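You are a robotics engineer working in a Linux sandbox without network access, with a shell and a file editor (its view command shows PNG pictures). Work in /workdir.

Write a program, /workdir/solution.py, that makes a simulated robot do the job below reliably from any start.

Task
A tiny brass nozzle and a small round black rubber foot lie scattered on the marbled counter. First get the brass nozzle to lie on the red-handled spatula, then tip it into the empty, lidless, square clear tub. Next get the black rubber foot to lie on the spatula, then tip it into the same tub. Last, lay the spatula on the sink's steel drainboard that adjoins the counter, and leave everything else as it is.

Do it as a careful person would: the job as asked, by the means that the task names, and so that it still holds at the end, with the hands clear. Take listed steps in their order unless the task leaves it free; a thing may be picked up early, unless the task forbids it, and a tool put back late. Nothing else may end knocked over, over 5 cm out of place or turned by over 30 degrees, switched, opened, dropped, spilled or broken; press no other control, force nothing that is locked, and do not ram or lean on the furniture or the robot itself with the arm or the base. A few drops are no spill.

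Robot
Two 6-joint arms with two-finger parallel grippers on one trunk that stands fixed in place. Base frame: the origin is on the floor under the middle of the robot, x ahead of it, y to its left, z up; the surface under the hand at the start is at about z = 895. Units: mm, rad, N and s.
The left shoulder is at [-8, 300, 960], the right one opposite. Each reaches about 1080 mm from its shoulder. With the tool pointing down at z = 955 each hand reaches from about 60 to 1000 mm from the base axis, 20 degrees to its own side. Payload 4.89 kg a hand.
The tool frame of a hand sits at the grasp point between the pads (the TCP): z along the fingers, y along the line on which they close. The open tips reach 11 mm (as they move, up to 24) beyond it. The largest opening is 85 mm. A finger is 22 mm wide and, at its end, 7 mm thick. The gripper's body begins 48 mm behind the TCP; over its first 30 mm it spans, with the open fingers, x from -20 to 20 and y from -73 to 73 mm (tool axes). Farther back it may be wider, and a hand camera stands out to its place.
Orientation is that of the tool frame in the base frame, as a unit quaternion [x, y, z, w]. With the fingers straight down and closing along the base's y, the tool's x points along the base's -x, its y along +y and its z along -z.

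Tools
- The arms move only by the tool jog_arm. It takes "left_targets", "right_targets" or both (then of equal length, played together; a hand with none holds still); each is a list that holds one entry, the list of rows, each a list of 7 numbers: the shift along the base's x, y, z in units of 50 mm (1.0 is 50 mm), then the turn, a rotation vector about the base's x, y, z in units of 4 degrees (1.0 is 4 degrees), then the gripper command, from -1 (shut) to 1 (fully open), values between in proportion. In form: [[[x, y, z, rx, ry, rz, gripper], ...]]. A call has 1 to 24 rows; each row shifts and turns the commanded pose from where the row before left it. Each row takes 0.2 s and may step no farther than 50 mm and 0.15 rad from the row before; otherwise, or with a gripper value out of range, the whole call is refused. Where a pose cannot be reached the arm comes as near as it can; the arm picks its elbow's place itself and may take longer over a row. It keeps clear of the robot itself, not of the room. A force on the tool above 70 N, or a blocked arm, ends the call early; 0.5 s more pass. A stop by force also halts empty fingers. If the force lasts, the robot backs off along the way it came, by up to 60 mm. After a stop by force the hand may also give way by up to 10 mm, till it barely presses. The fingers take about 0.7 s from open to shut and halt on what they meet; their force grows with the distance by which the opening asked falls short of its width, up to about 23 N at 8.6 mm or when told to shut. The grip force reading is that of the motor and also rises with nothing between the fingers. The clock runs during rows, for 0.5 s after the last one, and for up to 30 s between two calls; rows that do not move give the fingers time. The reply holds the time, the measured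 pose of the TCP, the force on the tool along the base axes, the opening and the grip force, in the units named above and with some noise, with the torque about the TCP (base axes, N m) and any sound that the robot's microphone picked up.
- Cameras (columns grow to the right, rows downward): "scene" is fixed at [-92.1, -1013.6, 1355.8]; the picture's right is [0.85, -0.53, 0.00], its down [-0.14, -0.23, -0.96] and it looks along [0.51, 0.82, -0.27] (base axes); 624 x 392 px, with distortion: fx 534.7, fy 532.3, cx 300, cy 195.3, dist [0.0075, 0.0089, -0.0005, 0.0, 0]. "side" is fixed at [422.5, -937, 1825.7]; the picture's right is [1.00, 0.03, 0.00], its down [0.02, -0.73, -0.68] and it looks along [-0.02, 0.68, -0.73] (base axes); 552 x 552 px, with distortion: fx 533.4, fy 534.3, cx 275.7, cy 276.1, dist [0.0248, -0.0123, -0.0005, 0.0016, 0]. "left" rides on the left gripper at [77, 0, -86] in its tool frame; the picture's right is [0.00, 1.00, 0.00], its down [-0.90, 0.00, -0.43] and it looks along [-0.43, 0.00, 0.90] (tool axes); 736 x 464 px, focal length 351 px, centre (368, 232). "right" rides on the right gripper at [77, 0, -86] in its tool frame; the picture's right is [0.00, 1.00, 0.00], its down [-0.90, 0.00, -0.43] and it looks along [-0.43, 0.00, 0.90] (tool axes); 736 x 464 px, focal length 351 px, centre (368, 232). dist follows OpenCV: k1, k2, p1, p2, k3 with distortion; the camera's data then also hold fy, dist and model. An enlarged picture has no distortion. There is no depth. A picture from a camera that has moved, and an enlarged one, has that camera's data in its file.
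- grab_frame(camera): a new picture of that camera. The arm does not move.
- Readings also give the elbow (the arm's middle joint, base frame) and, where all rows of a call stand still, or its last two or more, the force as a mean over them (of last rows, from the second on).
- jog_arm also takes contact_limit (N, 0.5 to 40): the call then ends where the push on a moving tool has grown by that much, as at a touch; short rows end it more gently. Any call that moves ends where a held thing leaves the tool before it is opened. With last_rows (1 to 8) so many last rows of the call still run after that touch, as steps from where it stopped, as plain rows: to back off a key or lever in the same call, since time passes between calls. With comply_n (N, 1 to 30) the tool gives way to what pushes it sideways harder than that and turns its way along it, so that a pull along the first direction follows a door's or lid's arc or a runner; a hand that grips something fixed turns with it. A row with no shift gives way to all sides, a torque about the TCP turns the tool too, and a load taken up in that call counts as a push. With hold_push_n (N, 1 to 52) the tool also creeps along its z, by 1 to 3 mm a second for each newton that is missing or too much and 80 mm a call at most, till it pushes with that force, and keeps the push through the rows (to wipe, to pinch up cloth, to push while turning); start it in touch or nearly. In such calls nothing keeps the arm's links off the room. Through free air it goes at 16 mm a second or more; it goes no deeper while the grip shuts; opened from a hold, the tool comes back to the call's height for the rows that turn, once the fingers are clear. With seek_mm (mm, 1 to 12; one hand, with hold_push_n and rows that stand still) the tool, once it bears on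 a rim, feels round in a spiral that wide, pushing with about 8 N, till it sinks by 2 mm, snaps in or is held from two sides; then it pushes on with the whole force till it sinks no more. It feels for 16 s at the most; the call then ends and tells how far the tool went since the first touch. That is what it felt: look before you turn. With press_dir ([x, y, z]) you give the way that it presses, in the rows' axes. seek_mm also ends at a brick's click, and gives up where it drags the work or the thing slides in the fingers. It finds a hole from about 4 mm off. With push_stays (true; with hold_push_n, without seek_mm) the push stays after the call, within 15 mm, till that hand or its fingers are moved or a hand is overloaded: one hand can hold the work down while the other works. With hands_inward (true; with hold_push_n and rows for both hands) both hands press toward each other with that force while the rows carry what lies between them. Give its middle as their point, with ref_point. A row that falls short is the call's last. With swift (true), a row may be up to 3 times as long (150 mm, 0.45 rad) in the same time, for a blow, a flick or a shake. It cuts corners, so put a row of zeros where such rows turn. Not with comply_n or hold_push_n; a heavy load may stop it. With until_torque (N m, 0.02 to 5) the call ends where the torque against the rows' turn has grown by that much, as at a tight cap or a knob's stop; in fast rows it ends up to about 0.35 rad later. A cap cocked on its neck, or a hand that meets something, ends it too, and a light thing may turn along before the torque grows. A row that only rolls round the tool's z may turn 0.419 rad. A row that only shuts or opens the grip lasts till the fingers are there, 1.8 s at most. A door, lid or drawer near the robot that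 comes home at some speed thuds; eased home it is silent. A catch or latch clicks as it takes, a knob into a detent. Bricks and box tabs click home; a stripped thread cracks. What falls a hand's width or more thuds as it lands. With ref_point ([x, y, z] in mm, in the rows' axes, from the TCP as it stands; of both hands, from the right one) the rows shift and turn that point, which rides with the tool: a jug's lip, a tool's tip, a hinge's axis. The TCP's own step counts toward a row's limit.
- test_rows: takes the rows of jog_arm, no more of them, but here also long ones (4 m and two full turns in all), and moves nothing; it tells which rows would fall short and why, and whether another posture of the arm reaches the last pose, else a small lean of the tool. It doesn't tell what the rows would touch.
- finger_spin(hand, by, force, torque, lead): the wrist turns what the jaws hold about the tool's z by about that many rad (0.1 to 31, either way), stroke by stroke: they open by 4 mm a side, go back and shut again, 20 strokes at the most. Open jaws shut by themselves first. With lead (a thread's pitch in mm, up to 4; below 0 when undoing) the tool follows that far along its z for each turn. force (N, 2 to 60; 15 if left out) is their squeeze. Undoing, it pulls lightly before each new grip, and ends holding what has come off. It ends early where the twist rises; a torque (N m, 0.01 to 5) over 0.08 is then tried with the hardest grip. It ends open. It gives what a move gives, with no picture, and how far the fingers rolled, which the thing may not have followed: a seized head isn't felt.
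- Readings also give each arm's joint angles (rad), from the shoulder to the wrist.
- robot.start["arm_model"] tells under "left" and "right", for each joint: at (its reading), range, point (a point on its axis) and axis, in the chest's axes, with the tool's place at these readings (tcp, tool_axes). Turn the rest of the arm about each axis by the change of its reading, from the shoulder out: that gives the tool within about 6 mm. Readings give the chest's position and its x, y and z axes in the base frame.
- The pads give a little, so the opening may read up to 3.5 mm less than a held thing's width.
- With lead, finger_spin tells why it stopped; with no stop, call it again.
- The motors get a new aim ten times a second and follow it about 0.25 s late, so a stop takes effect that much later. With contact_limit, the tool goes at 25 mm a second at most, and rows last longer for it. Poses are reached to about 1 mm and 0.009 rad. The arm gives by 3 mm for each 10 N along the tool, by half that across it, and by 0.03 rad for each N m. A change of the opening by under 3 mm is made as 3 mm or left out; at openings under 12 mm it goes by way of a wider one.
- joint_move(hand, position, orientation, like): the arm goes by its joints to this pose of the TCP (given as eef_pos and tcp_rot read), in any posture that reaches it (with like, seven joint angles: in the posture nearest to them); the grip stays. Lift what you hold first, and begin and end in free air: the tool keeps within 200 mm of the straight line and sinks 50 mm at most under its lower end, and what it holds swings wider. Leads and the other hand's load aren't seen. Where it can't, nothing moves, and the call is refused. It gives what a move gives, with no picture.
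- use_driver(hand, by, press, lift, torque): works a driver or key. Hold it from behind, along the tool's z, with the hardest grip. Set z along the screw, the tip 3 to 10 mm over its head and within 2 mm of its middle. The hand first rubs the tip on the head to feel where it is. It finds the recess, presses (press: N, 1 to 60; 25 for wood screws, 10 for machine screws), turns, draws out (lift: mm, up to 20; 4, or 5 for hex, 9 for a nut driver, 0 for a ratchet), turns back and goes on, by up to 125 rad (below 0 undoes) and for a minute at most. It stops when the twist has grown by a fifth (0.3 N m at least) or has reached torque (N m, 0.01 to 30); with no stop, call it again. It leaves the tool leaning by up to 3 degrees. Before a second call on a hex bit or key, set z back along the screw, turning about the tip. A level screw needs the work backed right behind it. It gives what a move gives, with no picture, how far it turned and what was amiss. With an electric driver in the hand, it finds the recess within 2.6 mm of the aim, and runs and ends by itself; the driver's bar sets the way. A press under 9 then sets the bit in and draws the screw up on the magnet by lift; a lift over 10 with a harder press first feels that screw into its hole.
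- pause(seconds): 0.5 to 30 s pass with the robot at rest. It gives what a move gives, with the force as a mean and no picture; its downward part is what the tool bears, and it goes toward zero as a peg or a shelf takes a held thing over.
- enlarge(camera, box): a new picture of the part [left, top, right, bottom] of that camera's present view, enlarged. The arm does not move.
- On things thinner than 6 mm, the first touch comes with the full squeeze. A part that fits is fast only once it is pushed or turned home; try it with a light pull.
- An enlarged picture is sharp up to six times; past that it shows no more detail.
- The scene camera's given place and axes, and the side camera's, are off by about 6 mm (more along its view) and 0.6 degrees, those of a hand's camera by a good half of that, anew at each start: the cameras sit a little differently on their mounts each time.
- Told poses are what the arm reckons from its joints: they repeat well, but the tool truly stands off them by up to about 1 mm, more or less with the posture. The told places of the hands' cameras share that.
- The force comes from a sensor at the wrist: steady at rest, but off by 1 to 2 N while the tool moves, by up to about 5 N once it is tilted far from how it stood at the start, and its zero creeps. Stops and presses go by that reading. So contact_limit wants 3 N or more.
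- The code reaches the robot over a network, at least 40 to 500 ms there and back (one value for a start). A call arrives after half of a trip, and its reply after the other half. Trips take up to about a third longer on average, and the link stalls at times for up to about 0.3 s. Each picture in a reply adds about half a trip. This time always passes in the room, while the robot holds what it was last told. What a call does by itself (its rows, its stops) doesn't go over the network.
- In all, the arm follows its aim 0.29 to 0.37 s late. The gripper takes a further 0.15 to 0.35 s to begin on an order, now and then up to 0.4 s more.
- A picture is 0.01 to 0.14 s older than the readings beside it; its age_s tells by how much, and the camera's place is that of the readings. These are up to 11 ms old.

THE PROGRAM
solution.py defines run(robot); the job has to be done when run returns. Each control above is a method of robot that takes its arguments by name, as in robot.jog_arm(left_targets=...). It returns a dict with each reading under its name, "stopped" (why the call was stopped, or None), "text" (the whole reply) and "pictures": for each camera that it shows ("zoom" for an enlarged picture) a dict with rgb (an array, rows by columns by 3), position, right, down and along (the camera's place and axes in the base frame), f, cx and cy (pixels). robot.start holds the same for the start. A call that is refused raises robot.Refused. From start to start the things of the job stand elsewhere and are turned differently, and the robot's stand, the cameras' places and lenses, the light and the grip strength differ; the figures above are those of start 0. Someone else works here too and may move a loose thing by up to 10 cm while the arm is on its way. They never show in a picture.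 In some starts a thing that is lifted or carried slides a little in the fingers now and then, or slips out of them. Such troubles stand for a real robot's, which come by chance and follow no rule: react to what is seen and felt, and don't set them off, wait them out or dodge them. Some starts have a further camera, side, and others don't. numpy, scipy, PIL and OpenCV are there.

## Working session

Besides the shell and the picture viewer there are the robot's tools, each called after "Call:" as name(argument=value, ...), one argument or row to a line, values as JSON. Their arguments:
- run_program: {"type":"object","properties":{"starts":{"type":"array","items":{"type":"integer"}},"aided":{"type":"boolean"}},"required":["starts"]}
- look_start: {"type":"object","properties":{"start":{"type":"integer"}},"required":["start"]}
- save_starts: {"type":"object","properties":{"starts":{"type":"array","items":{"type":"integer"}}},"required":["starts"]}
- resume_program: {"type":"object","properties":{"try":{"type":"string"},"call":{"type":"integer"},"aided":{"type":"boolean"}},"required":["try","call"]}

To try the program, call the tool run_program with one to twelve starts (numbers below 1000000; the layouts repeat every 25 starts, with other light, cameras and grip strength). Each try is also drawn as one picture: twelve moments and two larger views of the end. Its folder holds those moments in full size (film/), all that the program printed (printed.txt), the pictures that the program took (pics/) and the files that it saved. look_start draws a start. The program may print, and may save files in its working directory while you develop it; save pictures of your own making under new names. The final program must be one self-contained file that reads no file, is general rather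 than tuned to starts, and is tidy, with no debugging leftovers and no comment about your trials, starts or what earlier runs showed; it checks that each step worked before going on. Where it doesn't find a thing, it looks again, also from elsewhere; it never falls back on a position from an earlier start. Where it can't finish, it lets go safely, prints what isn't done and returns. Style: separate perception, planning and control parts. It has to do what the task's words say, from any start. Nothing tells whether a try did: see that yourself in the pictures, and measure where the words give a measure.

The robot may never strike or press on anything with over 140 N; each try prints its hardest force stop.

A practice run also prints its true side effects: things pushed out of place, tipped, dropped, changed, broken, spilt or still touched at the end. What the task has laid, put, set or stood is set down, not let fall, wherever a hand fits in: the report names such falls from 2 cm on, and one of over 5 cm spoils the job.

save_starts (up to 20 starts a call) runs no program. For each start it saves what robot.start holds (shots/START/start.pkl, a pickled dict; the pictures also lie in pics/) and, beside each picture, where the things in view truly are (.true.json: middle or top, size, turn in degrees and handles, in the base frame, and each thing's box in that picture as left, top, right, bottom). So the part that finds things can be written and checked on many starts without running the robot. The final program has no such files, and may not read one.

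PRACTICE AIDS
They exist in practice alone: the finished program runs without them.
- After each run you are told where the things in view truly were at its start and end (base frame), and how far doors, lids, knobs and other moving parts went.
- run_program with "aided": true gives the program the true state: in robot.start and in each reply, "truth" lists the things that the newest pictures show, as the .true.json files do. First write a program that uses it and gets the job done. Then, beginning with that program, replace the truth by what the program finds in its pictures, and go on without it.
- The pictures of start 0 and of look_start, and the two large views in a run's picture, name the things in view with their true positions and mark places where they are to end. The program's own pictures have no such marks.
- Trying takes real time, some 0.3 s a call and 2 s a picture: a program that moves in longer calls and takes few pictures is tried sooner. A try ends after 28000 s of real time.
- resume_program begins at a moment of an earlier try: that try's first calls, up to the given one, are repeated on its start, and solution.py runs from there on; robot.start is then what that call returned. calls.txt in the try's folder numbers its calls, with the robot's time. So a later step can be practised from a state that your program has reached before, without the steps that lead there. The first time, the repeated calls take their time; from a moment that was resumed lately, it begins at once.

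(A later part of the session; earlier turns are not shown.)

```bash
cd /workdir && cat src/p2_find.py
```

```text
def rounded_outline(half, z, count=96):
    """Points round a level rounded rectangle with the tub's corners."""
    angles = np.linspace(0, 2 * np.pi, count, endpoint=False)
    rays = np.stack([np.cos(angles), np.sin(angles)], axis=1)
    reach = np.full(count, half.max() * 1.5)
    for _ in range(12):
        reach -= rounded_distance(rays * reach[:, None], half)
    return np.c_[rays * reach[:, None], np.full(count, z)]


def rounded_distance(points, half):
    """Level distance from such a rectangle's outline, negative inside it."""
    beyond = np.abs(points[..., :2]) - (half - TUB_CORNER)
    return (np.linalg.norm(np.maximum(beyond, 0), axis=-1)
            + np.minimum(beyond.max(axis=-1), 0) - TUB_CORNER)


LIP_OUTLINE = rounded_outline(TUB_LIP, TUB_HEIGHT - 1.0)
FLOOR_OUTLINE = rounded_outline(TUB_FLOOR, 2.0)


def plastic_edges(view, near):
    """Thin lines that are bluer than what is round them, as clear plastic's edges are."""
    width = max(3.0 / view.pixel_size(near), 2.0)
    blue = blur(np.log(view.rgb[..., 2] + 10) - np.log(view.rgb[..., 0] + 10), 0.35 * width)
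    blue = np.clip(128 + 500 * (blue - np.median(blue)), 0, 255)
    round_about = cv2.medianBlur(blue.round().astype(np.uint8), 2 * int(2.5 * width) + 1)
    return np.clip((blue - round_about) / 15.0, -1, 1).astype(np.float32)


def outline_score(view, edges, outline):
    """Mean edge strength along the outline; what is hidden counts as little."""
    shown = view.shows(outline)
    values = ndimage.map_coordinates(edges, view.project(outline).T[::-1], order=1)
    return float(values[shown].sum() / max(shown.sum(), 0.5 * len(outline)))


def tub_guesses(views, grid, z, count=3):
    """The placements whose lip best matches the edges at the height of the tub's rim."""
    total, seen = np.zeros(grid.shape, np.float32), np.zeros(grid.shape, np.float32)
    for view in views:
        edges = plastic_edges(view, view.on_plane(view.centre, z + TUB_HEIGHT))
        flat, valid = view.rectify(edges, grid, z + TUB_HEIGHT - 1.0)
        total += flat * valid
        seen += valid
    evidence = blur(total / np.maximum(seen, 1), 1.5 / grid.cell)
    half = int(110 / grid.cell)
    best, headings = np.full(grid.shape, -1.0, np.float32), np.zeros(grid.shape)
    for heading in np.radians(np.arange(0, 180, 3)):
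        kernel = np.zeros((2 * half + 1,) * 2, np.float32)
        lip = Pose.level(np.zeros(3), heading).to_base(LIP_OUTLINE)[:, :2] / grid.cell
        cv2.polylines(kernel, [(lip[:, ::-1] + half).round().astype(np.int32)], True, 1.0)
        score = cv2.filter2D(evidence, -1, kernel / kernel.sum(), borderType=cv2.BORDER_CONSTANT)
        headings[score > best] = heading
        best = np.maximum(best, score)
    guesses = []
    for _ in range(count):
        row, column = np.unravel_index(best.argmax(), best.shape)
        guesses.append(Pose.level(at_height(grid.place([row, column]), z), headings[row, column]))
        cv2.circle(best, (int(column), int(row)), int(30 / grid.cell), -1.0, -1)
    return guesses


def fit_tub(view, near, radius):
    """The tub within `radius` of `near` that best fits the view, and how well it does."""
    edges = plastic_edges(view, near + TUB_HEIGHT * UP)

    def score(trial):
        tub = Pose.level(at_height(trial, near[2]), trial[2] / 80.0)
        return (0.75 * outline_score(view, edges, tub.to_base(LIP_OUTLINE))
                + 0.25 * outline_score(view, edges, tub.to_base(FLOOR_OUTLINE)))

    fits = []
    for guess in tub_guesses([view], Grid.around(near, radius + 110, 2.0), near[2], 2):
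        start = np.r_[guess.place[:2], 80.0 * guess.heading]
        simplex = start + np.vstack([np.zeros(3), 2.0 * np.eye(3)])
        fits.append(optimize.minimize(lambda trial: -score(trial), start, method="Nelder-Mead",
                                      options={"initial_simplex": simplex, "xatol": 0.1}))
    best = min(fits, key=lambda fit: fit.fun)
    return Pose.level(at_height(best.x, near[2]), best.x[2] / 80.0), -best.fun


def find_tub(views, grid, z):
    """The tub, fitted in the view that looks down on it most steeply; None if there is none."""
    fits = [(None, 0.45)]
    for guess in tub_guesses(views, grid, z):
        showing = [view for view in views if view.shows(guess.to_base(LIP_OUTLINE)).mean() > 0.8]
        if showing:
            steepest = min(showing, key=lambda view: level_distance(view.origin, guess.place))
            fits.append(fit_tub(steepest, guess.place, 15.0))
    return max(fits, key=lambda fit: fit[1])[0]


def colours(view):
    """Logarithms of red, green and blue, with the light's colour cast taken out."""
    logs = np.log(view.rgb + 6.0)
    cast = np.median((logs - logs[..., 1:2])[view.clear > 0][::7], axis=0)
    return logs - cast


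def redness(view):
    logs = colours(view)
    return logs[..., 0] - logs[..., 1]


def blobs(mask):
    """The row and column indices of each connected part of the mask."""
    labels, _ = ndimage.label(mask)
    return [np.argwhere(labels[box] == k + 1) + [box[0].start, box[1].start]
            for k, box in enumerate(ndimage.find_objects(labels))]


def principal_axes(points):
    """Heading of the points' longest spread, and how many times longer than wide it is."""
    variances, vectors = np.linalg.eigh(np.cov(points.T) + 1e-6 * np.eye(2))
    return np.arctan2(vectors[1, 1], vectors[0, 1]), np.sqrt(variances[1] / variances[0])


def blade_likeness(view, spatula):
    """How plain and white the blade of this spatula would be; 0 where it is hidden."""
    along, across = np.meshgrid(np.arange(92, 152, 2.0), np.arange(-20, 21, 2.0))
    face = spatula.to_base(np.stack([along, across, np.full_like(along, BLADE_HEIGHT)], axis=-1))
    shown = view.shows(face)
    if shown.mean() < 0.6:
        return 0.0
    pixels = np.moveaxis(view.project(face), -1, 0)[::-1]
    shade = np.log(ndimage.map_coordinates(view.grey, pixels, order=1) + 6.0)
    detail = np.abs(blur(shade, 1.0) - ndimage.median_filter(shade, 11))[shown]
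    white = np.log(np.percentile(view.grey[view.clear > 0][::7], 70) + 6.0)
    dimness = max(white - np.median(shade[shown]) - 0.25, 0.0)
    return float(-np.log(np.percentile(detail, 60) / 0.008 + 0.1) - 4.0 * dimness)


def find_spatula(view, grid, z, expected=None):
    """The spatula lying flat on the plane z, and the length of handle that shows."""
    red, valid = view.rectify(redness(view), grid, z + HANDLE_HEIGHT / 2)
    for cells in sorted(blobs((red > 0.55) & valid), key=len, reverse=True)[:3]:
        if len(cells) * grid.cell ** 2 < 40 * HANDLE_WIDTH:
            break
        points = grid.place(cells)
        (_, _), sides, angle = cv2.minAreaRect(points.astype(np.float32))
        heading = np.radians(angle) + (np.pi / 2 if sides[1] > sides[0] else 0.0)
        if min(sides) > 2 * HANDLE_WIDTH or max(sides) > HANDLE_LENGTH + 25:
            continue
        if max(sides) > 0.8 * HANDLE_LENGTH:
            heading = principal_axes(points)[0]
        middle = at_height(points.mean(axis=0), z)
        along = (points - middle[:2]) @ unit(heading)[:2]
        ends = np.array([along.min(), along.max()])
        whole = view.shows(middle + 4 * UP + (ends + [-8, 8])[:, None] * unit(heading))
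        if not whole.any() or (whole.all() and np.ptp(ends) < HANDLE_LENGTH - 15):
            continue
        centres = ends + np.array([1, -1]) * HANDLE_LENGTH / 2
        centre = middle + centres[whole].mean() * unit(heading)
        options = [Pose.level(centre, heading + turn) for turn in (0.0, np.pi)]
        likeness = [blade_likeness(view, option) + 9.0 * is_near(option, expected, 15.0, 0.15)
                    for option in options]
        if abs(likeness[0] - likeness[1]) > 0.4:
            return options[int(np.argmax(likeness))], float(np.ptp(ends))
    return None, 0.0


def handle_rays(view):
    """For each long red blob that shows whole, the rays to its two ends."""
    red = morph(redness(view) > 0.55, cv2.MORPH_CLOSE, 3) & (view.clear > 0)
    for cells in (cells for cells in blobs(red) if len(cells) > 300):
        heading, slenderness = principal_axes(cells)
        middle, way = cells.mean(axis=0), unit(heading)[:2]
        ends = np.percentile((cells - middle) @ way, [1, 99])
        beyond = view.rays((middle + np.outer(ends + [-10, 10], way))[:, ::-1])
        if slenderness > 3.0 and view.shows(view.origin + 100.0 * beyond).all():
            rays = view.rays((middle + np.outer(ends, way))[:, ::-1])
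            yield rays / np.linalg.norm(rays, axis=-1, keepdims=True)


def crossing(here, first, there, second):
    """Where two rays come nearest to each other, and how far apart they pass."""
    ranges = np.linalg.lstsq(np.c_[first, -second], there - here, rcond=None)[0]
    points = np.array([here + ranges[0] * first, there + ranges[1] * second])
    return points.mean(axis=0), np.linalg.norm(points[0] - points[1])


def spatula_between(butt, neck):
    """The spatula's pose with its handle running from the one point to the other."""
    way = (neck - butt) / np.linalg.norm(neck - butt)
    return (Pose.level((butt + neck) / 2, np.arctan2(way[1], way[0]))
            @ Pose(np.zeros(3), turned([0.0, -np.arcsin(way[2]), 0.0]))
            @ Pose(-HANDLE_HEIGHT / 2 * UP, np.eye(3)))


def triangulate_spatula(views):
    """The spatula at any height and slope, from the two views that fix it best; or None."""
    strips = [(view.origin, rays) for view in views for rays in handle_rays(view)]
    fits = [(None, 25.0)]
    for (here, first), (there, second) in itertools.combinations(strips, 2):
        for matched in (second, second[::-1]):
            ends, misses = zip(*(crossing(here, a, there, b) for a, b in zip(first, matched)))
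            excess = np.linalg.norm(ends[0] - ends[1]) - HANDLE_LENGTH
            parallax = np.linalg.norm(np.cross(first, matched), axis=-1).min()
            fits.append((ends, (2.0 + max(misses) + abs(excess)) / max(parallax, 0.01)))
    ends = min(fits, key=lambda fit: fit[1])[0]
    if ends is None:
        return None
    return max(spatula_between(*ends), spatula_between(*ends[::-1]),
               key=lambda spatula: sum(blade_likeness(view, spatula) for view in views))


def shows_handle(view, spatula):
    """Whether the view shows red all along this spatula's handle."""
    handle = spatula.to_base(np.linspace([-70, 0, HANDLE_HEIGHT], [70, 0, HANDLE_HEIGHT], 30))
    shown = handle[view.shows(handle)]
    return len(shown) > 5 and view.sample(redness(view) > 0.35, shown).mean() > 0.7


def is_near(pose, other, distance, angle):
    return bool(other is not None and level_distance(pose.place, other.place) < distance
                and abs(wrap(pose.heading - other.heading)) < angle)


def handle_slope(view, hand):
    """The angle of the held handle about the line on which the fingers close, or None.

    It points to the row of the picture at which its width would vanish.
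    """
    red = morph(redness(view) > 0.35, cv2.MORPH_OPEN, 2)
    widths = np.bincount(max(blobs(red), key=len, default=np.zeros((0, 2), int))[:, 0])
    rows = np.flatnonzero(widths)[20:-20]
    if len(rows) < 120:
        return None
    line = stats.siegelslopes(widths[rows], (rows - view.centre[1]) / view.f)
    way = (line[0] * view.axes[2] - line[1] * view.axes[1]) @ hand.axes
    return np.arctan2(-way[2], way[0])


def small_blobs(mask, grid, areas):
    """The mask's compact blobs with an area in this range, each as a mask of its own."""
    for cells in blobs(mask):
        if areas[0] < len(cells) * grid.cell ** 2 < areas[1] and principal_axes(cells)[1] < 2.4:
            blob = np.zeros(mask.shape, bool)
            blob[tuple(cells.T)] = True
            yield blob


def middle_of(blob, grid, z):
    return at_height(grid.place(np.argwhere(blob).mean(axis=0)), z)


def find_nozzle(view, grid, z):
    """Small brass-coloured blobs on the plane z, and how yellow they are."""
    logs, valid = view.rectify(colours(view), grid, z + 8.0)
    yellow, red = logs[..., 1] - logs[..., 2], logs[..., 0] - logs[..., 1]
    mask = morph((yellow > 0.25) & (red > 0.04) & (red < 0.5) & valid, cv2.MORPH_CLOSE, 2 / grid.cell)
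    return [(middle_of(blob, grid, z), np.median(yellow[blob]))
            for blob in small_blobs(mask, grid, (110, 700))]


def find_foot(view, grid, z):
    """Small black blobs on the plane z, and how well they stand out.

    The marble's blots are paler and have blurred edges.
    """
    shade, valid = view.rectify(np.log(view.rgb.max(axis=2) + 6.0), grid, z + 5.0)
    white = blur(cv2.dilate(blur(shade, 3 / grid.cell), disc(24 / grid.cell)), 8 / grid.cell)
    mask = morph((white - shade > 0.8) & valid, cv2.MORPH_OPEN, 3 / grid.cell)
    found = []
    for blob in small_blobs(mask, grid, (160, 1100)):
        inner, outer = (morph(blob, cv2.MORPH_DILATE, reach / grid.cell) for reach in (2, 6))
        black = np.median(shade[morph(blob, cv2.MORPH_ERODE, 1)])
        contrast = np.median(white[blob]) + np.percentile(shade[outer & ~inner], 25) - 2 * black
        if valid[inner].all() and contrast > 2.05:
            found.append((middle_of(blob, grid, z), contrast))
    return found


PART_FINDERS = {NOZZLE: find_nozzle, FOOT: find_foot}
```

```bash
cd /workdir && cat src/p3_counter.py
```

```text
# The marble goes on up the backsplash, so the counter looks this much deeper than it is.
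BACKSPLASH_BLEED = 9.0


def pattern_agreement(views, grid, z):
    """For each cell, how well the steepest view of it agrees with another on the plane z.

    It is high on bare marble alone: the pattern must vary both ways, which
    leaves out straight edges.
    """
    cells = grid.cells(z)
    slopes, valids, slants = [], [], []
    for view in views:
        pattern, valid = texture(view, grid, z)
        slopes.append(np.array(np.gradient(pattern)) * valid)
        valids.append(valid)
        slants.append(np.where(valid, level_distance(cells, view.origin), np.inf))
    steepest, window = np.argmin(slants, axis=0), 9.0 / grid.cell
    best = np.zeros(grid.shape, np.float32)
    for i, j in itertools.combinations(range(len(views)), 2):
        both = valids[i] & valids[j]
        wanted = both & ((steepest == i) | (steepest == j))
        if wanted.any():
            (ax, ay), (bx, by) = slopes[i] * both, slopes[j] * both
            ways = [(ax, bx), (ay, by), (ax + ay, bx + by), (ax - ay, bx - by)]
            agreement = np.min([2 * blur(a * b, window) / (blur(a * a + b * b, window) + 2e-5)
                                for a, b in ways], axis=0)
            best = np.maximum(best, agreement * wanted)
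    return best


def signed_distance(mask, cell):
    """Distance to the mask's edge, positive inside it."""
    return (ndimage.distance_transform_edt(mask) - ndimage.distance_transform_edt(~mask)) * cell


def largest_blob(mask, what):
    if not mask.any():
        raise Setback(f"the {what} is not in sight")
    largest = np.zeros(mask.shape, bool)
    largest[tuple(max(blobs(mask), key=len).T)] = True
    return largest


class Counter:
    """The marbled counter: its outline, and where unknown things stand on it."""

    def __init__(self, views, grid, z, tub):
        self.grid, self.z = grid, z
        marble = morph(pattern_agreement(views, grid, z) > 0.5, cv2.MORPH_OPEN, 8 / grid.cell)
        marble = morph(marble, cv2.MORPH_CLOSE, 12 / grid.cell)
        bare = largest_blob(morph(marble, cv2.MORPH_OPEN, 30 / grid.cell), "counter")

        cells = grid.cells(z)
        x, y = cells[..., 0], cells[..., 1]
        self.front = float(x[bare].min())
        backs = np.where(bare, x, -np.inf).max(axis=0)[bare.any(axis=0)]
        lefts = np.where(bare, y, -np.inf).max(axis=1)[bare.any(axis=1)]
        self.back = np.percentile(backs, 75) - BACKSPLASH_BLEED
        self.left = np.percentile(lefts, 75)

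        unexplained = ~bare & (rounded_distance(tub.to_own(cells), TUB_LIP) > 35)
        clutter = morph(unexplained & (self.inside(cells) > 0), cv2.MORPH_OPEN, 45 / grid.cell)
        clutter[:, 0] = True
        self._to_clutter = -signed_distance(clutter, grid.cell)

    def inside(self, points):
        """How far the points lie within the counter's edges."""
        x, y = points[..., 0], points[..., 1]
        return np.minimum(np.minimum(x - self.front, self.back - x), self.left - y)

    def to_clutter(self, points):
        """Level distance to what is no part of the job, or was not seen."""
        return self.grid.sample(self._to_clutter, points)


class Drainboard:
    """The plain, patternless stretch of steel to the left of the counter."""

    def __init__(self, views, counter):
        self.z = counter.z - DRAINBOARD_DEPTH
        self.grid = grid = Grid.spanning([counter.front, counter.left],
                                         [counter.back, counter.left + 560], 2.0)
        roughness = np.full(grid.shape, np.inf, np.float32)
        for view in views:
            pattern, valid = texture(view, grid, self.z)
            rough = np.sqrt(blur(pattern ** 2 * valid, 5.0 / grid.cell))
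            roughness = np.minimum(roughness, np.where(valid, rough, np.inf))
        plain = morph(roughness < 0.02, cv2.MORPH_CLOSE, 6 / grid.cell)
        plain = np.pad(morph(plain, cv2.MORPH_OPEN, 50 / grid.cell)[1:-1, 1:-1], 1)
        self._inside = signed_distance(largest_blob(plain, "drainboard"), grid.cell)

    def inside(self, points):
        """How far the points lie within its edges."""
        return self.grid.sample(self._inside, points)


class World:
    """What is known of the scene; `poses` has None for a thing that is lost or held."""

    def __init__(self, views):
        self.mounts, z = calibrate(views, SURVEY_GRID)
        overhead = [view for view in views if view.side == "right"]
        self.tub = find_tub(overhead, SURVEY_GRID, z)
        if self.tub is None:
            raise Setback("the tub is not in sight")
        self.counter = Counter(overhead, SURVEY_GRID, z, self.tub)
        self.drainboard = Drainboard(views, self.counter)
        self.poses = dict.fromkeys((SPATULA, NOZZLE, FOOT))
        for thing in self.poses:
            self.poses[thing] = self.search(thing, overhead)

    def in_tub(self, point):
        return rounded_distance(self.tub.to_own(point), TUB_FLOOR) < 0

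    def on_blade(self, point, margin=0.0):
        if self.poses[SPATULA] is None:
            return False
        along, across, _ = self.poses[SPATULA].to_own(point)
        return (BLADE_ROOT + margin < along < BLADE_TIP - margin
                and abs(across) < BLADE_WIDTH / 2 - margin)

    def ground(self, point):
        """The height of the counter or the drainboard under this point."""
        return self.drainboard.z if self.drainboard.inside(point) > -20 else self.counter.z

    def expect(self, thing, pose):
        """Take the thing to lie flat under this pose, until it is seen."""
        self.poses[thing] = Pose.level(at_height(pose.place, self.ground(pose.place)), pose.heading)

    def is_propped(self, spatula):
        """Whether the spatula at this pose leans or lies on something, such as the tub."""
        ends = spatula.to_base([[-HANDLE_LENGTH / 2, 0, 0], [HANDLE_LENGTH / 2, 0, 0]])
        return max(end[2] - self.ground(end) for end in ends) > 12.0

    def sightings(self, thing, view, grid):
        """Poses at which the view may show the thing, each with a weight."""
        levels = {self.ground(corner) for corner in grid.cells(0.0)[::40, ::40].reshape(-1, 3)}
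        if thing is SPATULA:
            found = [find_spatula(view, grid, z, self.poses[SPATULA]) for z in levels]
            return [(pose, length) for pose, length in found
                    if pose is not None and self.ground(pose.place) == pose.place[2]]
        found = [(place, strength) for z in levels
                 for place, strength in PART_FINDERS[thing](view, grid, z)
                 if self.ground(place) == z
                 and max(self.counter.inside(place), self.drainboard.inside(place)) > 5]
        return [(Pose.level(self._settled(place, view), 0.0), weight) for place, weight in found]

    def _settled(self, place, view):
        """A part's place, allowing for the blade's height if it lies on that."""
        higher = view.on_plane(view.project(place), place[2] + BLADE_HEIGHT)
        return higher if self.on_blade(higher) else place

    def sight(self, thing, view):
        """The thing's pose, if the view shows it not far from where it was; else None."""
        known = self.poses[thing]
        if thing is SPATULA and self.is_propped(known):
            return known if shows_handle(view, known) else None
        found = self.sightings(thing, view, Grid.around(known.place, 230.0, 1.25))
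        return max(found, key=lambda sighting: sighting[1])[0] if found else None

    def search(self, thing, views):
        """The thing's pose on which these views agree best, or None.

        The spatula need not lie flat, so one view alone doesn't tell its pose.
        """
        spatula = triangulate_spatula(views) if thing is SPATULA else None
        if spatula is not None and self.is_propped(spatula):
            return spatula
        found = [(pose, weight, level_distance(view.origin, pose.place)) for view in views
                 for pose, weight in self.sightings(thing, view, view.footprint(self.counter.z))]

        def votes(pose):
            return [weight for other, weight, _ in found if is_near(other, pose, 20.0, 0.3)]

        merits = [(pose, sum(votes(pose)) + weight - 0.001 * slant) for pose, weight, slant in found
                  if thing is not SPATULA or len(votes(pose)) > 1]
        return max(merits, key=lambda merit: merit[1])[0] if merits else None

    def watch_tub(self, view):
        """Follow the tub if it has been moved; tells whether the view shows where it is."""
        if view.shows(self.tub.to_base(LIP_OUTLINE)).mean() < 0.5:
            return False
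        tub, score = fit_tub(view, self.tub.place, 120.0)
        if score < 0.3:
            return False
        # Being nearly square, the tub fits almost as well a quarter turn further on.
        tub = Pose.level(tub.place, self.tub.heading + wrap(4 * (tub.heading - self.tub.heading)) / 4)
        blur_of_view = 4.0 + 0.015 * level_distance(view.origin, tub.place)
        if not is_near(tub, self.tub, blur_of_view, blur_of_view / 60):
            self.tub = tub
        return True
```

```bash
cd /workdir && cat src/p4_plan.py
```

```text
# =============================================================================
# Planning
# =============================================================================

FINGERS_DOWN = np.diag([-1.0, 1.0, -1.0])
ARM_BASE = np.array([60.0, -420.0, 960.0])
UPPER_ARM, FOREARM, WRIST_OFFSET, WRIST_LINK, HAND_LENGTH = 425.0, 392.0, 134.0, 100.0, 242.0
SHOULDER_BULGE, LONGEST_SPAN, SHORTEST_SPAN, ROLL_LIMIT = 211.0, 808.0, 140.0, 3.03

# Fittings on the wall behind the counter: how far they may stand out from the
# backsplash, and between which heights over the counter.
FAUCET = (72.0, 295.0, 425.0)
SHELF = (350.0, 700.0, 2000.0)
SINK_SPLASHBACK = (60.0, -50.0, 425.0)
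# The sink's rolled rim runs level with the counter: its distance from that, and its radius.
SINK_RIM_OFFSET, SINK_RIM_RADIUS = 41.0, 25.0
CLUTTER_HEIGHT = 200.0
# How high the spatula's handle reaches when it stands in the tub.
PROPPED_HEIGHT = 220.0
# How far behind the counter's front the room is free for the elbows.
AISLE = 440.0

MARGIN = 10.0
LOW_HOVER, HIGH_HOVER, CARRY_GAP = 32.0, 150.0, 35.0
STEEPEST_TIP, SPOUT_HIGHEST, SPOUT_LOWEST = 0.95, TUB_HEIGHT + 45.0, 50.0


def fingertip_reach(opening):
    """How far the fingertips stand out beyond the TCP."""
    return np.interp(opening, [17, 30, 50, 70, 85], [24.0, 23.5, 20.9, 16.3, 10.9])


def hand_pose(state):
    """The pose for a hand's state: its place, its heading and the level way its wrist leans.

    The heading is the way from the camera to the fingers.
    """
    state = np.asarray(state, float)
    lean = np.stack([-state[..., 5], state[..., 4], np.zeros(state.shape[:-1])], axis=-1)
    return Pose(state[..., :3], turned(lean) @ turned(state[..., 3:4] * UP) @ FINGERS_DOWN)


def pitched(place, heading, pitch):
    """A hand's pose with its wrist leaning along its heading."""
    turn = turned(np.multiply.outer(pitch, [0.0, 1.0, 0.0])) @ FINGERS_DOWN
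    return Pose.level(place, heading) @ Pose(np.zeros(3), turn)


def spaced(states, step, turn):
    """States along these corners at no more than the given steps; each corner comes twice."""
    legs = []
    for first, last in zip(states, states[1:]):
        change = last - first
        turning = abs(change[3]) + np.linalg.norm(change[4:])
        count = int(np.ceil(max(np.linalg.norm(change[:3]) / step, turning / turn) - 0.01))
        if count:
            legs.append(np.linspace(first, last, count + 1))
    return np.concatenate(legs) if legs else np.array(states[-1:])


def gap(centres, radii, other_centres, other_radii):
    """The least distance between a stack of sets of balls and one other set."""
    if not len(other_radii):
        return np.full(centres.shape[:-2], np.inf)
    squares = ((centres ** 2).sum(axis=-1)[..., None] + (other_centres ** 2).sum(axis=-1)
               - 2 * centres @ other_centres.T)
    return (np.sqrt(np.maximum(squares, 0)) - radii[:, None] - other_radii).min(axis=(-2, -1))


def box_distance(level, upright):
    """Distance to a body from the level and the upright distance to its faces."""
    return (np.hypot(np.maximum(level, 0), np.maximum(upright, 0))
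            + np.minimum(np.maximum(level, upright), 0))


class Posture:
    """How an arm stands, elbow up, with its hand at these poses."""

    def __init__(self, side, poses):
        inward = 1.0 if side == "right" else -1.0
        base = ARM_BASE * [1, inward, 1]
        wrist = poses.backed(HAND_LENGTH).place - base
        radius = np.maximum(level_distance(wrist, 0.0), WRIST_OFFSET)
        self.swing = (np.arctan2(wrist[..., 1], wrist[..., 0])
                      - inward * np.arcsin(WRIST_OFFSET / radius))
        out, across = unit(self.swing), unit(self.swing + np.pi / 2)
        link = np.cross(poses.axes[..., 2], across)
        link /= np.linalg.norm(link, axis=-1, keepdims=True)
        self.roll = np.arctan2((poses.axes[..., 1] * link).sum(axis=-1),
                               -(poses.axes[..., 0] * link).sum(axis=-1))
        bend = wrist - WRIST_LINK * link
        forearm_end = bend - inward * WRIST_OFFSET * across
        span = np.linalg.norm(forearm_end, axis=-1)
        cosine = (UPPER_ARM ** 2 + span ** 2 - FOREARM ** 2) / (2 * UPPER_ARM * span)
        rise = (np.arctan2(forearm_end[..., 2], (forearm_end * out).sum(axis=-1))
                + np.arccos(np.clip(cosine, -1, 1)))[..., None]
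        elbow = UPPER_ARM * (np.cos(rise) * out + np.sin(rise) * UP)
        shoulder = inward * WRIST_OFFSET * across

        links = [bend, (bend + forearm_end) / 2, shoulder + elbow, shoulder + elbow / 2]
        links += [forearm_end + share * (elbow - forearm_end) for share in np.linspace(0, 1, 6)]
        self.centres = base + np.stack(links, axis=-2)
        self.radii = np.array([55.0, 50, 70, 65, 58, 50, 50, 50, 55, 70])
        self.shoulder_front = base[0] + SHOULDER_BULGE * np.sin(np.maximum(-inward * self.swing, 0))
        self.slack = np.minimum(np.minimum(LONGEST_SPAN - span, span - SHORTEST_SPAN),
                                200.0 * (ROLL_LIMIT - np.abs(self.roll)))


@dataclass
class Limb:
    """An arm with its hand.

    `hold` is the hand's pose in the frame of the `held` thing.  `knocks` are
    the postures in which the arm has met something unforeseen.
    """
    side: str
    pose: Pose = None
    opening: float = FULLY_OPEN
    held: Thing = None
    hold: Pose = None
    knocks: tuple = ()

    def state(self, pose):
        """The hand's state at this pose, with the heading that the wrist can roll to."""
        wrist = -pose.axes[:, 2]
        lean = wrist[:2] / np.sinc(np.arccos(np.clip(wrist[2], -1, 1)) / np.pi)
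        upright = turned([lean[1], -lean[0], 0]) @ pose.axes
        posture = Posture(self.side, pose)
        natural = posture.swing - posture.roll
        heading = natural + wrap(np.arctan2(-upright[1, 0], -upright[0, 0]) - natural)
        return np.r_[pose.place, heading, lean]

    def turning(self, poses):
        """How far the wrist has to roll to get to these poses."""
        return np.abs(Posture(self.side, poses).roll - Posture(self.side, self.pose).roll)

    def note_slope(self, slope):
        """Correct the hold if the held thing has turned between the fingertips; true if so."""
        way = self.hold.inverse().axes[:, 0]
        angle = wrap(2 * (slope - np.arctan2(-way[2], way[0]))) / 2
        if abs(angle) < 0.05:
            return False
        pinch = np.array([0.0, 0.0, fingertip_reach(self.opening) - 4.0])
        self.hold = self.hold @ Pose(pinch, turned([0.0, -angle, 0.0])) @ Pose(-pinch, np.eye(3))
        return True

    def load(self, poses):
        """Centres and radii of the balls that cover the held thing."""
        balls = self.held.balls
        return (poses @ self.hold.inverse()).to_base(balls[:, :3]), balls[:, 3]

    def balls(self, poses):
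        """Centres and radii of the balls that cover the arm, the hand and its load."""
        tip, half = fingertip_reach(self.opening), self.opening / 2
        body = [(0, 0, -255, 50), (0, 0, -210, 42), (0, 0, -170, 45), (0, 0, -130, 45),
                (0, 0, -90, 45), (80, 0, -92, 25), (-42, 0, -120, 25)]
        finger = [(0, half + 4, tip - 10, 12), (0, half + 9, tip - 32, 14),
                  (0, 26 + 0.55 * half, -35, 20), (0, 39 + 0.25 * half, -62, 25)]
        hand = np.vstack([body, finger, np.multiply(finger, [1, -1, 1, 1])])
        arm = Posture(self.side, poses)
        sets = [(poses.to_base(hand[:, :3]), hand[:, 3]), (arm.centres, arm.radii)]
        centres, radii = zip(*sets, *([self.load(poses)] if self.held else []))
        return np.concatenate(centres, axis=-2), np.concatenate(radii)


def camera_pixel(hand, point):
    """Where a point shows in the picture of a hand at this pose, or these poses."""
    seen = ((hand.inverse() @ Pose(point, np.eye(3))).place - CAMERA_PLACE) @ CAMERA_AXES.T
    return CAMERA_CENTRE + CAMERA_F * seen[..., :2] / seen[..., 2:]


def zoom_box(hand, tub):
    """The part of the hand camera's picture that shows the tub and the counter round it."""
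    middle = tub.place + TUB_HEIGHT / 2 * UP
    centre = camera_pixel(hand, middle)
    half = CAMERA_F * np.array([270.0, 190.0]) / np.linalg.norm(hand.to_base(CAMERA_PLACE) - middle)
    corners = np.clip([centre - half, centre + half], 0, 2 * CAMERA_CENTRE)
    return [int(value) for value in corners.ravel()]


def grasps_on(thing, level_only=False):
    """Hand poses in the thing's frame with the open fingertips on the ground, and their costs."""
    if thing is SPATULA and level_only:
        along, heading, pitch, roll = combinations((-10, 10, 30), (0,), (0,), (0,))
    elif thing is SPATULA:
        along, heading, pitch, roll = combinations(
            (-10, 15, 40, 62, -40, -65), (0, np.pi), (0, 0.2, -0.2, 0.42, -0.42), (0, 0.17, -0.17))
    else:
        along, heading, pitch, roll = combinations(
            (0,), np.radians(np.arange(0, 360, 30)), (0, 0.15, -0.15, 0.32, -0.32, -0.6), (0,))
    lean = pitch[:, None] * unit(heading) + roll[:, None] * unit(heading + np.pi / 2)
    poses = hand_pose(np.c_[along, np.zeros((len(along), 2)), heading, lean[:, :2]])
    corner = np.abs(poses.axes[:, 2, :2]) @ [11.0, thing.opening / 2 + 7.0]
    costs = np.abs(along + 10) / 80 + 3.0 * np.abs(pitch) + 8.0 * np.abs(roll)
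    return poses.backed(fingertip_reach(thing.opening)).raised(corner), costs


def cheapest(costs, clearances, what):
    """The index of the best choice among those that keep clear of everything."""
    totals = np.where(clearances >= MARGIN, costs + np.maximum(35.0 - clearances, 0) / 30, np.inf)
    if not np.isfinite(totals.min()):
        raise Setback(f"there is no room {what}")
    return int(totals.argmin())


class Planner:
    """Chooses poses and paths that keep the arms clear of the room and of each other."""

    def __init__(self, world, right, left):
        self.world, self.right, self.left = world, right, left

    def to_fixtures(self, points):
        counter = self.world.counter
        to_wall, height = counter.back - points[..., 0], points[..., 2] - counter.z

        def to_fitting(depth, bottom, top):
            return box_distance(to_wall - depth, np.maximum(bottom - height, height - top))

        to_splashback = np.maximum(to_fitting(*SINK_SPLASHBACK), counter.left - points[..., 1])
        to_rim = np.hypot(points[..., 1] - counter.left - SINK_RIM_OFFSET, height) - SINK_RIM_RADIUS
        to_clutter = box_distance(counter.to_clutter(points), height - CLUTTER_HEIGHT)
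        return np.min([to_wall, to_fitting(*FAUCET), to_fitting(*SHELF), to_splashback, to_rim,
                       to_clutter, points[..., 0] - counter.front + AISLE], axis=0)

    def beside_tub(self, points):
        """Level distance from the tub's lip, negative over the tub."""
        return rounded_distance(self.world.tub.to_own(points), TUB_LIP)

    def to_tub(self, points):
        """Distance to the tub's walls, from outside or inside."""
        own = self.world.tub.to_own(points)
        over_rim = own[..., 2] - TUB_HEIGHT
        taper = np.minimum(over_rim, 0) * (TUB_OPENING - TUB_FLOOR)[0] / TUB_HEIGHT
        within = taper - rounded_distance(own, TUB_OPENING)
        return box_distance(np.maximum(rounded_distance(own, TUB_LIP) - taper, within), over_rim)

    def loose_balls(self, ignored=()):
        lying = [np.c_[pose.to_base(thing.balls[:, :3]), thing.balls[:, 3]]
                 for thing, pose in self.world.poses.items()
                 if pose is not None and thing not in ignored]
        balls = np.vstack(lying + [np.zeros((0, 4))])
        return balls[:, :3], balls[:, 3]

    def clearance(self, limb, poses, ignored=()):
        """How much room the limb has at these poses, the limits of its joints included."""
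        other = self.left if limb.side == "right" else self.right
        centres, radii = limb.balls(poses)
        posture = Posture(limb.side, poses)
        to_room = np.minimum(self.to_fixtures(centres), self.to_tub(centres)) - radii
        from_knocks = [np.linalg.norm(posture.centres - knock, axis=-1).max(axis=-1) / 3
                       for knock in (self.right if limb.side == "right" else self.left).knocks]
        return np.min([to_room.min(axis=-1), posture.slack, *from_knocks,
                       self.world.counter.front - posture.shoulder_front,
                       gap(centres, radii, *other.balls(other.pose)) - 20.0,
                       gap(centres, radii, *self.loose_balls(ignored)) + 7.0], axis=0)

    def route(self, limb, goal):
        """The corners of a way to the goal: up, across, and down again."""
        counter = self.world.counter
        lowest = counter.z + fingertip_reach(0) + CARRY_GAP
        ends = [(pose, limb.state(pose)) for pose in (limb.pose, goal)]
        heights = {max(pose.place[2], lowest) for pose, _ in ends}
        if limb.held:
            hang = limb.pose.place[2] - limb.load(limb.pose)[0][:, 2].min()
            heights |= {counter.z + hang + top + CARRY_GAP for top in (SINK_RIM_RADIUS, TUB_HEIGHT)}
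        else:
            heights.add(lowest + TUB_HEIGHT - 10)
        vias = combinations(counter.back - np.array([200, 350, 500]),
                            counter.left - np.arange(30, 700, 150)).T

        def lifts(pose, state):
            back = -pose.axes[:, 2]
            ways = (back, UP) if limb.held and back[2] < 0.995 else (back,)
            places = [pose.place + max(height - pose.place[2], 0.0) / way[2] * way
                      for height in heights for way in ways]
            return [np.r_[place, state[3:]] for place in np.unique(np.round(places, 1), axis=0)]

        options = []
        rises, falls = (lifts(*end) for end in ends)
        for rise, fall, via in itertools.product(rises, falls, [None, *vias]):
            midway = np.r_[max(rise[2], fall[2]), (rise[3:] + fall[3:]) / 2]
            detour = [] if via is None else [np.r_[via, midway]]
            corners = [ends[0][1], rise, *detour, fall, ends[1][1]]
            poses = hand_pose(spaced(corners, 12.0, 0.07))
            options.append((self._path_cost(limb, poses), corners, poses))
        for _, corners, poses in sorted(options, key=lambda option: option[0]):
            room = self.clearance(limb, poses)
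            gain = 0.5 * np.arange(len(room))
            wanted = np.minimum(MARGIN, np.minimum(room[0] + gain, room[-1] + gain[::-1]))
            if (room >= wanted - 2.0).all():
                return corners
        raise Setback(f"there is no clear way for the {limb.side} hand")

    def _path_cost(self, limb, poses):
        """Short ways are best.  An empty hand keeps high; a load keeps low and off the tub."""
        world = self.world
        centres, radii = limb.balls(poses)
        lost = world.poses[SPATULA] is None and not limb.held
        low = centres[..., 2] - radii < world.counter.z + (PROPPED_HEIGHT if lost else TUB_HEIGHT + 5)
        costs = 1.0 + 4.0 * (low & (self.beside_tub(centres) - radii < 70)).any(axis=-1)
        if limb.held:
            load, _ = limb.load(poses)
            costs += (load[..., 2].min(axis=-1) - world.drainboard.z) / 80
            costs += 30.0 * (self.beside_tub(load).min(axis=-1) < 25)
            costs += 10.0 * (load[:, -1, 0] < world.counter.front + 40)
        else:
            costs += 3.0 * low.any(axis=-1)
        return costs.sum()

    def grasp_room(self, thing, grasps):
        """Clearance of the right hand on its way down to these grasps."""
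        return np.minimum(*self._room_over_and_at(thing, grasps))

    def _room_over_and_at(self, thing, grasps):
        rides = thing is not SPATULA and self.world.on_blade(self.world.poses[thing].place)
        return (self.clearance(Limb("right"), grasps.backed(LOW_HOVER), [thing]),
                self.clearance(Limb("right", opening=thing.opening), grasps,
                               [thing, SPATULA] if rides else [thing]))

    def grasp(self, thing, level_only=False):
        """The pose at which the right hand's fingertips touch the ground beside the thing.

        If the thing lies right against something, the fingers may brush that.
        """
        grasps, costs = grasps_on(thing, level_only)
        grasps = self.world.poses[thing] @ grasps
        costs = costs + 0.15 * self.right.turning(grasps)
        over, at = self._room_over_and_at(thing, grasps)
        lacking = MARGIN + 1.0 - at[over >= MARGIN].max(initial=-np.inf)
        room = np.minimum(over, at + np.clip(lacking, 0.0, 3 * MARGIN))
        return grasps[cheapest(costs, room, f"to take the {thing.name}")]

    def vantage(self, thing):
        """A pose from which the right camera sees the thing well."""
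        pose = self.world.poses[thing]
        if thing is not SPATULA and self.world.in_tub(pose.place):
            return self._vantage_over_tub()
        grasps, costs = grasps_on(thing)
        grasps = pose @ grasps
        hovers = grasps.backed(HIGH_HOVER)
        costs = costs + 0.15 * self.right.turning(hovers) + (self.grasp_room(thing, grasps) < MARGIN)
        if thing is SPATULA:
            costs += 0.6 * (hovers.axes[:, :, 0] @ pose.axes[:, 0] > 0)
        room = self.clearance(self.right, hovers)
        return hovers[cheapest(costs, room, f"to look at the {thing.name}")]

    def _vantage_over_tub(self):
        tub, aside = self.world.tub, np.arange(-120, 121, 30)
        x, y, heading, pitch = combinations(aside, aside, np.radians(np.arange(0, 360, 45)),
                                            (-0.15, 0.0, 0.2, 0.45))
        cameras = tub.place + np.c_[x, y, np.full_like(x, 340.0)]
        poses = pitched(cameras, heading, pitch) @ Pose(-CAMERA_PLACE, np.eye(3))
        off_centre = np.abs(camera_pixel(poses, tub.place) - CAMERA_CENTRE * [1, 0.65]).max(axis=-1)
        costs = np.hypot(x, y) / 50 + (off_centre / 90) ** 2 + 0.15 * self.right.turning(poses)
        return poses[cheapest(costs, self.clearance(self.right, poses), "to look into the tub")]

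    def crowded(self, part):
        """Whether the spatula lies too close beside the part for the fingers to get at it."""
        grasps = self.world.poses[part] @ grasps_on(part)[0]
        to_spatula = level_distance(self.world.poses[SPATULA].to_base(SPATULA.balls[:, :3]),
                                    self.world.poses[part].place).min()
        return to_spatula < 60.0 and self.grasp_room(part, grasps).max() < MARGIN

    def handiness(self, spatulas):
        """Room to spare for loading spatulas at these poses and for lifting them level."""
        counter = self.world.counter
        load = (spatulas @ Pose(LOAD_POINT, np.eye(3))).place
        grasp = spatulas @ grasps_on(SPATULA, level_only=True)[0][0]
        ends = spatulas.to_base(SPATULA.balls[:, :3])
        loading = Posture("right", Pose(load, grasp.axes).raised(2 * CARRY_GAP))
        return np.min([self.grasp_room(SPATULA, grasp),
                       (self.to_fixtures(loading.centres) - loading.radii).min(axis=-1),
                       counter.inside(load) - 55.0, counter.back - 140.0 - load[..., 0],
                       counter.inside(grasp.place), self.beside_tub(load) - 65.0,
                       self.beside_tub(ends).min(axis=-1) - 15.0], axis=0)

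    def _laying_room(self, hands):
        """Clearance of the right hand as it sets its load down at these poses and opens."""
        limb = replace(self.right, opening=self.right.held.opening)
        return np.minimum(self.clearance(limb, hands), self.clearance(limb, hands.raised(CARRY_GAP)))

    def free_spot(self):
        """The right hand's pose for setting its load down on the open counter."""
        counter, limb = self.world.counter, self.right
        x, y, heading = combinations(np.arange(counter.front + 90, counter.back - 120, 40),
                                     np.arange(counter.left - 70, counter.left - 700, -40),
                                     np.radians(np.arange(0, 360, 30)))
        spots = Pose.level(np.c_[x, y, np.full_like(x, counter.z)], heading)
        hands = spots @ limb.hold
        centres, radii = limb.load(hands)
        apart = np.minimum(gap(centres, radii, *self.loose_balls()),
                           self.beside_tub(centres).min(axis=-1))
        room = np.min([self._laying_room(hands), counter.inside(centres).min(axis=-1) - 15,
                       apart - 25], axis=0)
        if limb.held is SPATULA:
            room = np.minimum(room, self.handiness(spots) - 10)
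        costs = (level_distance(hands.place, limb.pose.place) / 250 + 0.3 * limb.turning(hands)
                 + np.maximum(90 - apart, 0) / 40)
        return hands[cheapest(costs, room, f"to set the {limb.held.name} down")]

    def blade_spot(self):
        """The right hand's pose for setting its part on the blade."""
        load = self.world.poses[SPATULA].to_base(LOAD_POINT)
        hands = Pose.level(load, np.radians(np.arange(0, 360, 15))) @ self.right.hold
        limb = replace(self.right, opening=self.right.held.opening)
        room = self.clearance(limb, hands, [SPATULA])
        return hands[cheapest(0.3 * limb.turning(hands), room, "over the blade")]

    def drainboard_spot(self):
        """The right hand's pose for laying the spatula well within the drainboard."""
        board, limb = self.world.drainboard, self.right
        cells = board.grid.cells(board.z)[::12, ::12].reshape(-1, 3)
        cells = cells[board.inside(cells) > 50]
        headings = np.radians(np.arange(0, 360, 20))
        hands = Pose.level(np.repeat(cells, len(headings), axis=0),
                           np.tile(headings, len(cells))) @ limb.hold
        within = board.inside(limb.load(hands)[0]).min(axis=-1)
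        room = np.min([self._laying_room(hands), within - 15,
                       self.clearance(limb, hands.raised(DRAINBOARD_DEPTH + CARRY_GAP))], axis=0)
        costs = (np.maximum(90 - within, 0) / 30 + 0.15 * limb.turning(hands)
                 + level_distance(hands.place, limb.pose.place) / 1000)
        return hands[cheapest(costs, room, "on the drainboard")]

    def tipping(self):
        """The right hand's states from holding the blade level over the tub to tipping it in.

        The blade dips toward its tip; where the wall is in the hand's way, it
        dips to one side.
        """
        limb, tub = self.right, self.world.tub
        headings, slews = combinations(np.radians(np.arange(0, 360, 15)),
                                       np.radians([0, 30, -30, 60, -60, 85, -85]))
        level = self._tipped(headings, slews, 0.0, SPOUT_HIGHEST)
        steep = self._tipped(headings, slews, STEEPEST_TIP, TUB_HEIGHT + 15.0)
        room = np.minimum(self.clearance(limb, level), self.clearance(limb, steep))
        approach = level_distance(level.place, limb.pose.place)
        costs = (1.2 * np.abs(slews) + approach / 250 + 0.3 * limb.turning(level)
                 + np.maximum(35 - room, 0) / 20)

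        angles = np.linspace(0, STEEPEST_TIP, 12)
        heights = np.arange(SPOUT_HIGHEST, SPOUT_LOWEST, -3.0)
        for choice in (index for index in np.argsort(costs) if room[index] >= MARGIN):
            poses = self._tipped(headings[choice], slews[choice], angles[:, None], heights)
            clear = np.logical_and.accumulate(self.clearance(limb, poses) >= MARGIN, axis=1)
            if clear[:, 0].all():
                lowest = clear.sum(axis=1) - 1
                states = [limb.state(poses[step, low]) for step, low in enumerate(lowest)]
                if np.abs(np.diff(states, axis=0)[:, 3]).max() < 0.5:
                    return [limb.state(poses[0, 0])] + states
        raise Setback("there is no room to tip the spatula")

    def _tipped(self, heading, slew, angle, height):
        """Hand poses with the blade turned down by `angle` toward `heading + slew`.

        It turns about the point of its edge where the part leaves; that is held
        at `height` over the counter, a little past the tub's middle.
        """
        with np.errstate(divide="ignore"):
            run = np.minimum((BLADE_TIP - LOAD_POINT[0]) / np.cos(slew),
                             BLADE_WIDTH / 2 / np.abs(np.sin(slew)))
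        spout = LOAD_POINT + np.asarray(run)[..., None] * unit(slew)
        past = np.asarray(15.0 * np.cos(slew) - 10.0 * np.abs(np.sin(slew)))[..., None]
        target = self.world.tub.place + past * unit(heading + slew) + np.multiply.outer(height, UP)
        dip = turned(np.asarray(angle)[..., None] * unit(heading + slew + np.pi / 2))
        return Pose(target, dip) @ Pose.level(np.zeros(3), heading) @ Pose(-spout, np.eye(3)) \
            @ self.right.hold

    def watch_posts(self, tipping):
        """Poses, best first, from which the left camera sees the tub and is not in the way."""
        tub = self.world.tub
        places = combinations(self.world.counter.back - np.array([160, 260, 360, 460]),
                              np.arange(-250, 400, 70), tub.place[2] + np.array([260, 310])).T
        way = tub.place + TUB_HEIGHT * UP - places
        slant = np.arctan2(level_distance(way, 0.0) + 77.0, 86.0 - way[:, 2])
        poses = pitched(places, np.arctan2(way[:, 1], way[:, 0]), -np.clip(slant - 0.45, 0, 0.6))

        swept, radii = self.right.balls(hand_pose(tipping[::3]))
        apart = gap(*self.left.balls(poses), swept.reshape(-1, 3), np.tile(radii, len(swept)))
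        room = np.minimum(self.clearance(self.left, poses) - 10, apart - 50)

        cameras = poses.to_base(CAMERA_PLACE[None])
        lines = tub.to_base(LIP_OUTLINE[::4]) - cameras
        lines /= np.linalg.norm(lines, axis=-1, keepdims=True)
        misses = np.linalg.norm(np.cross(lines[:, :, None], (swept[0] - cameras)[:, None]), axis=-1)
        costs = slant + 1.5 * (misses < radii).any(axis=-1).mean(axis=-1)
        return [poses[index] for index in np.argsort(costs) if room[index] >= MARGIN]
```

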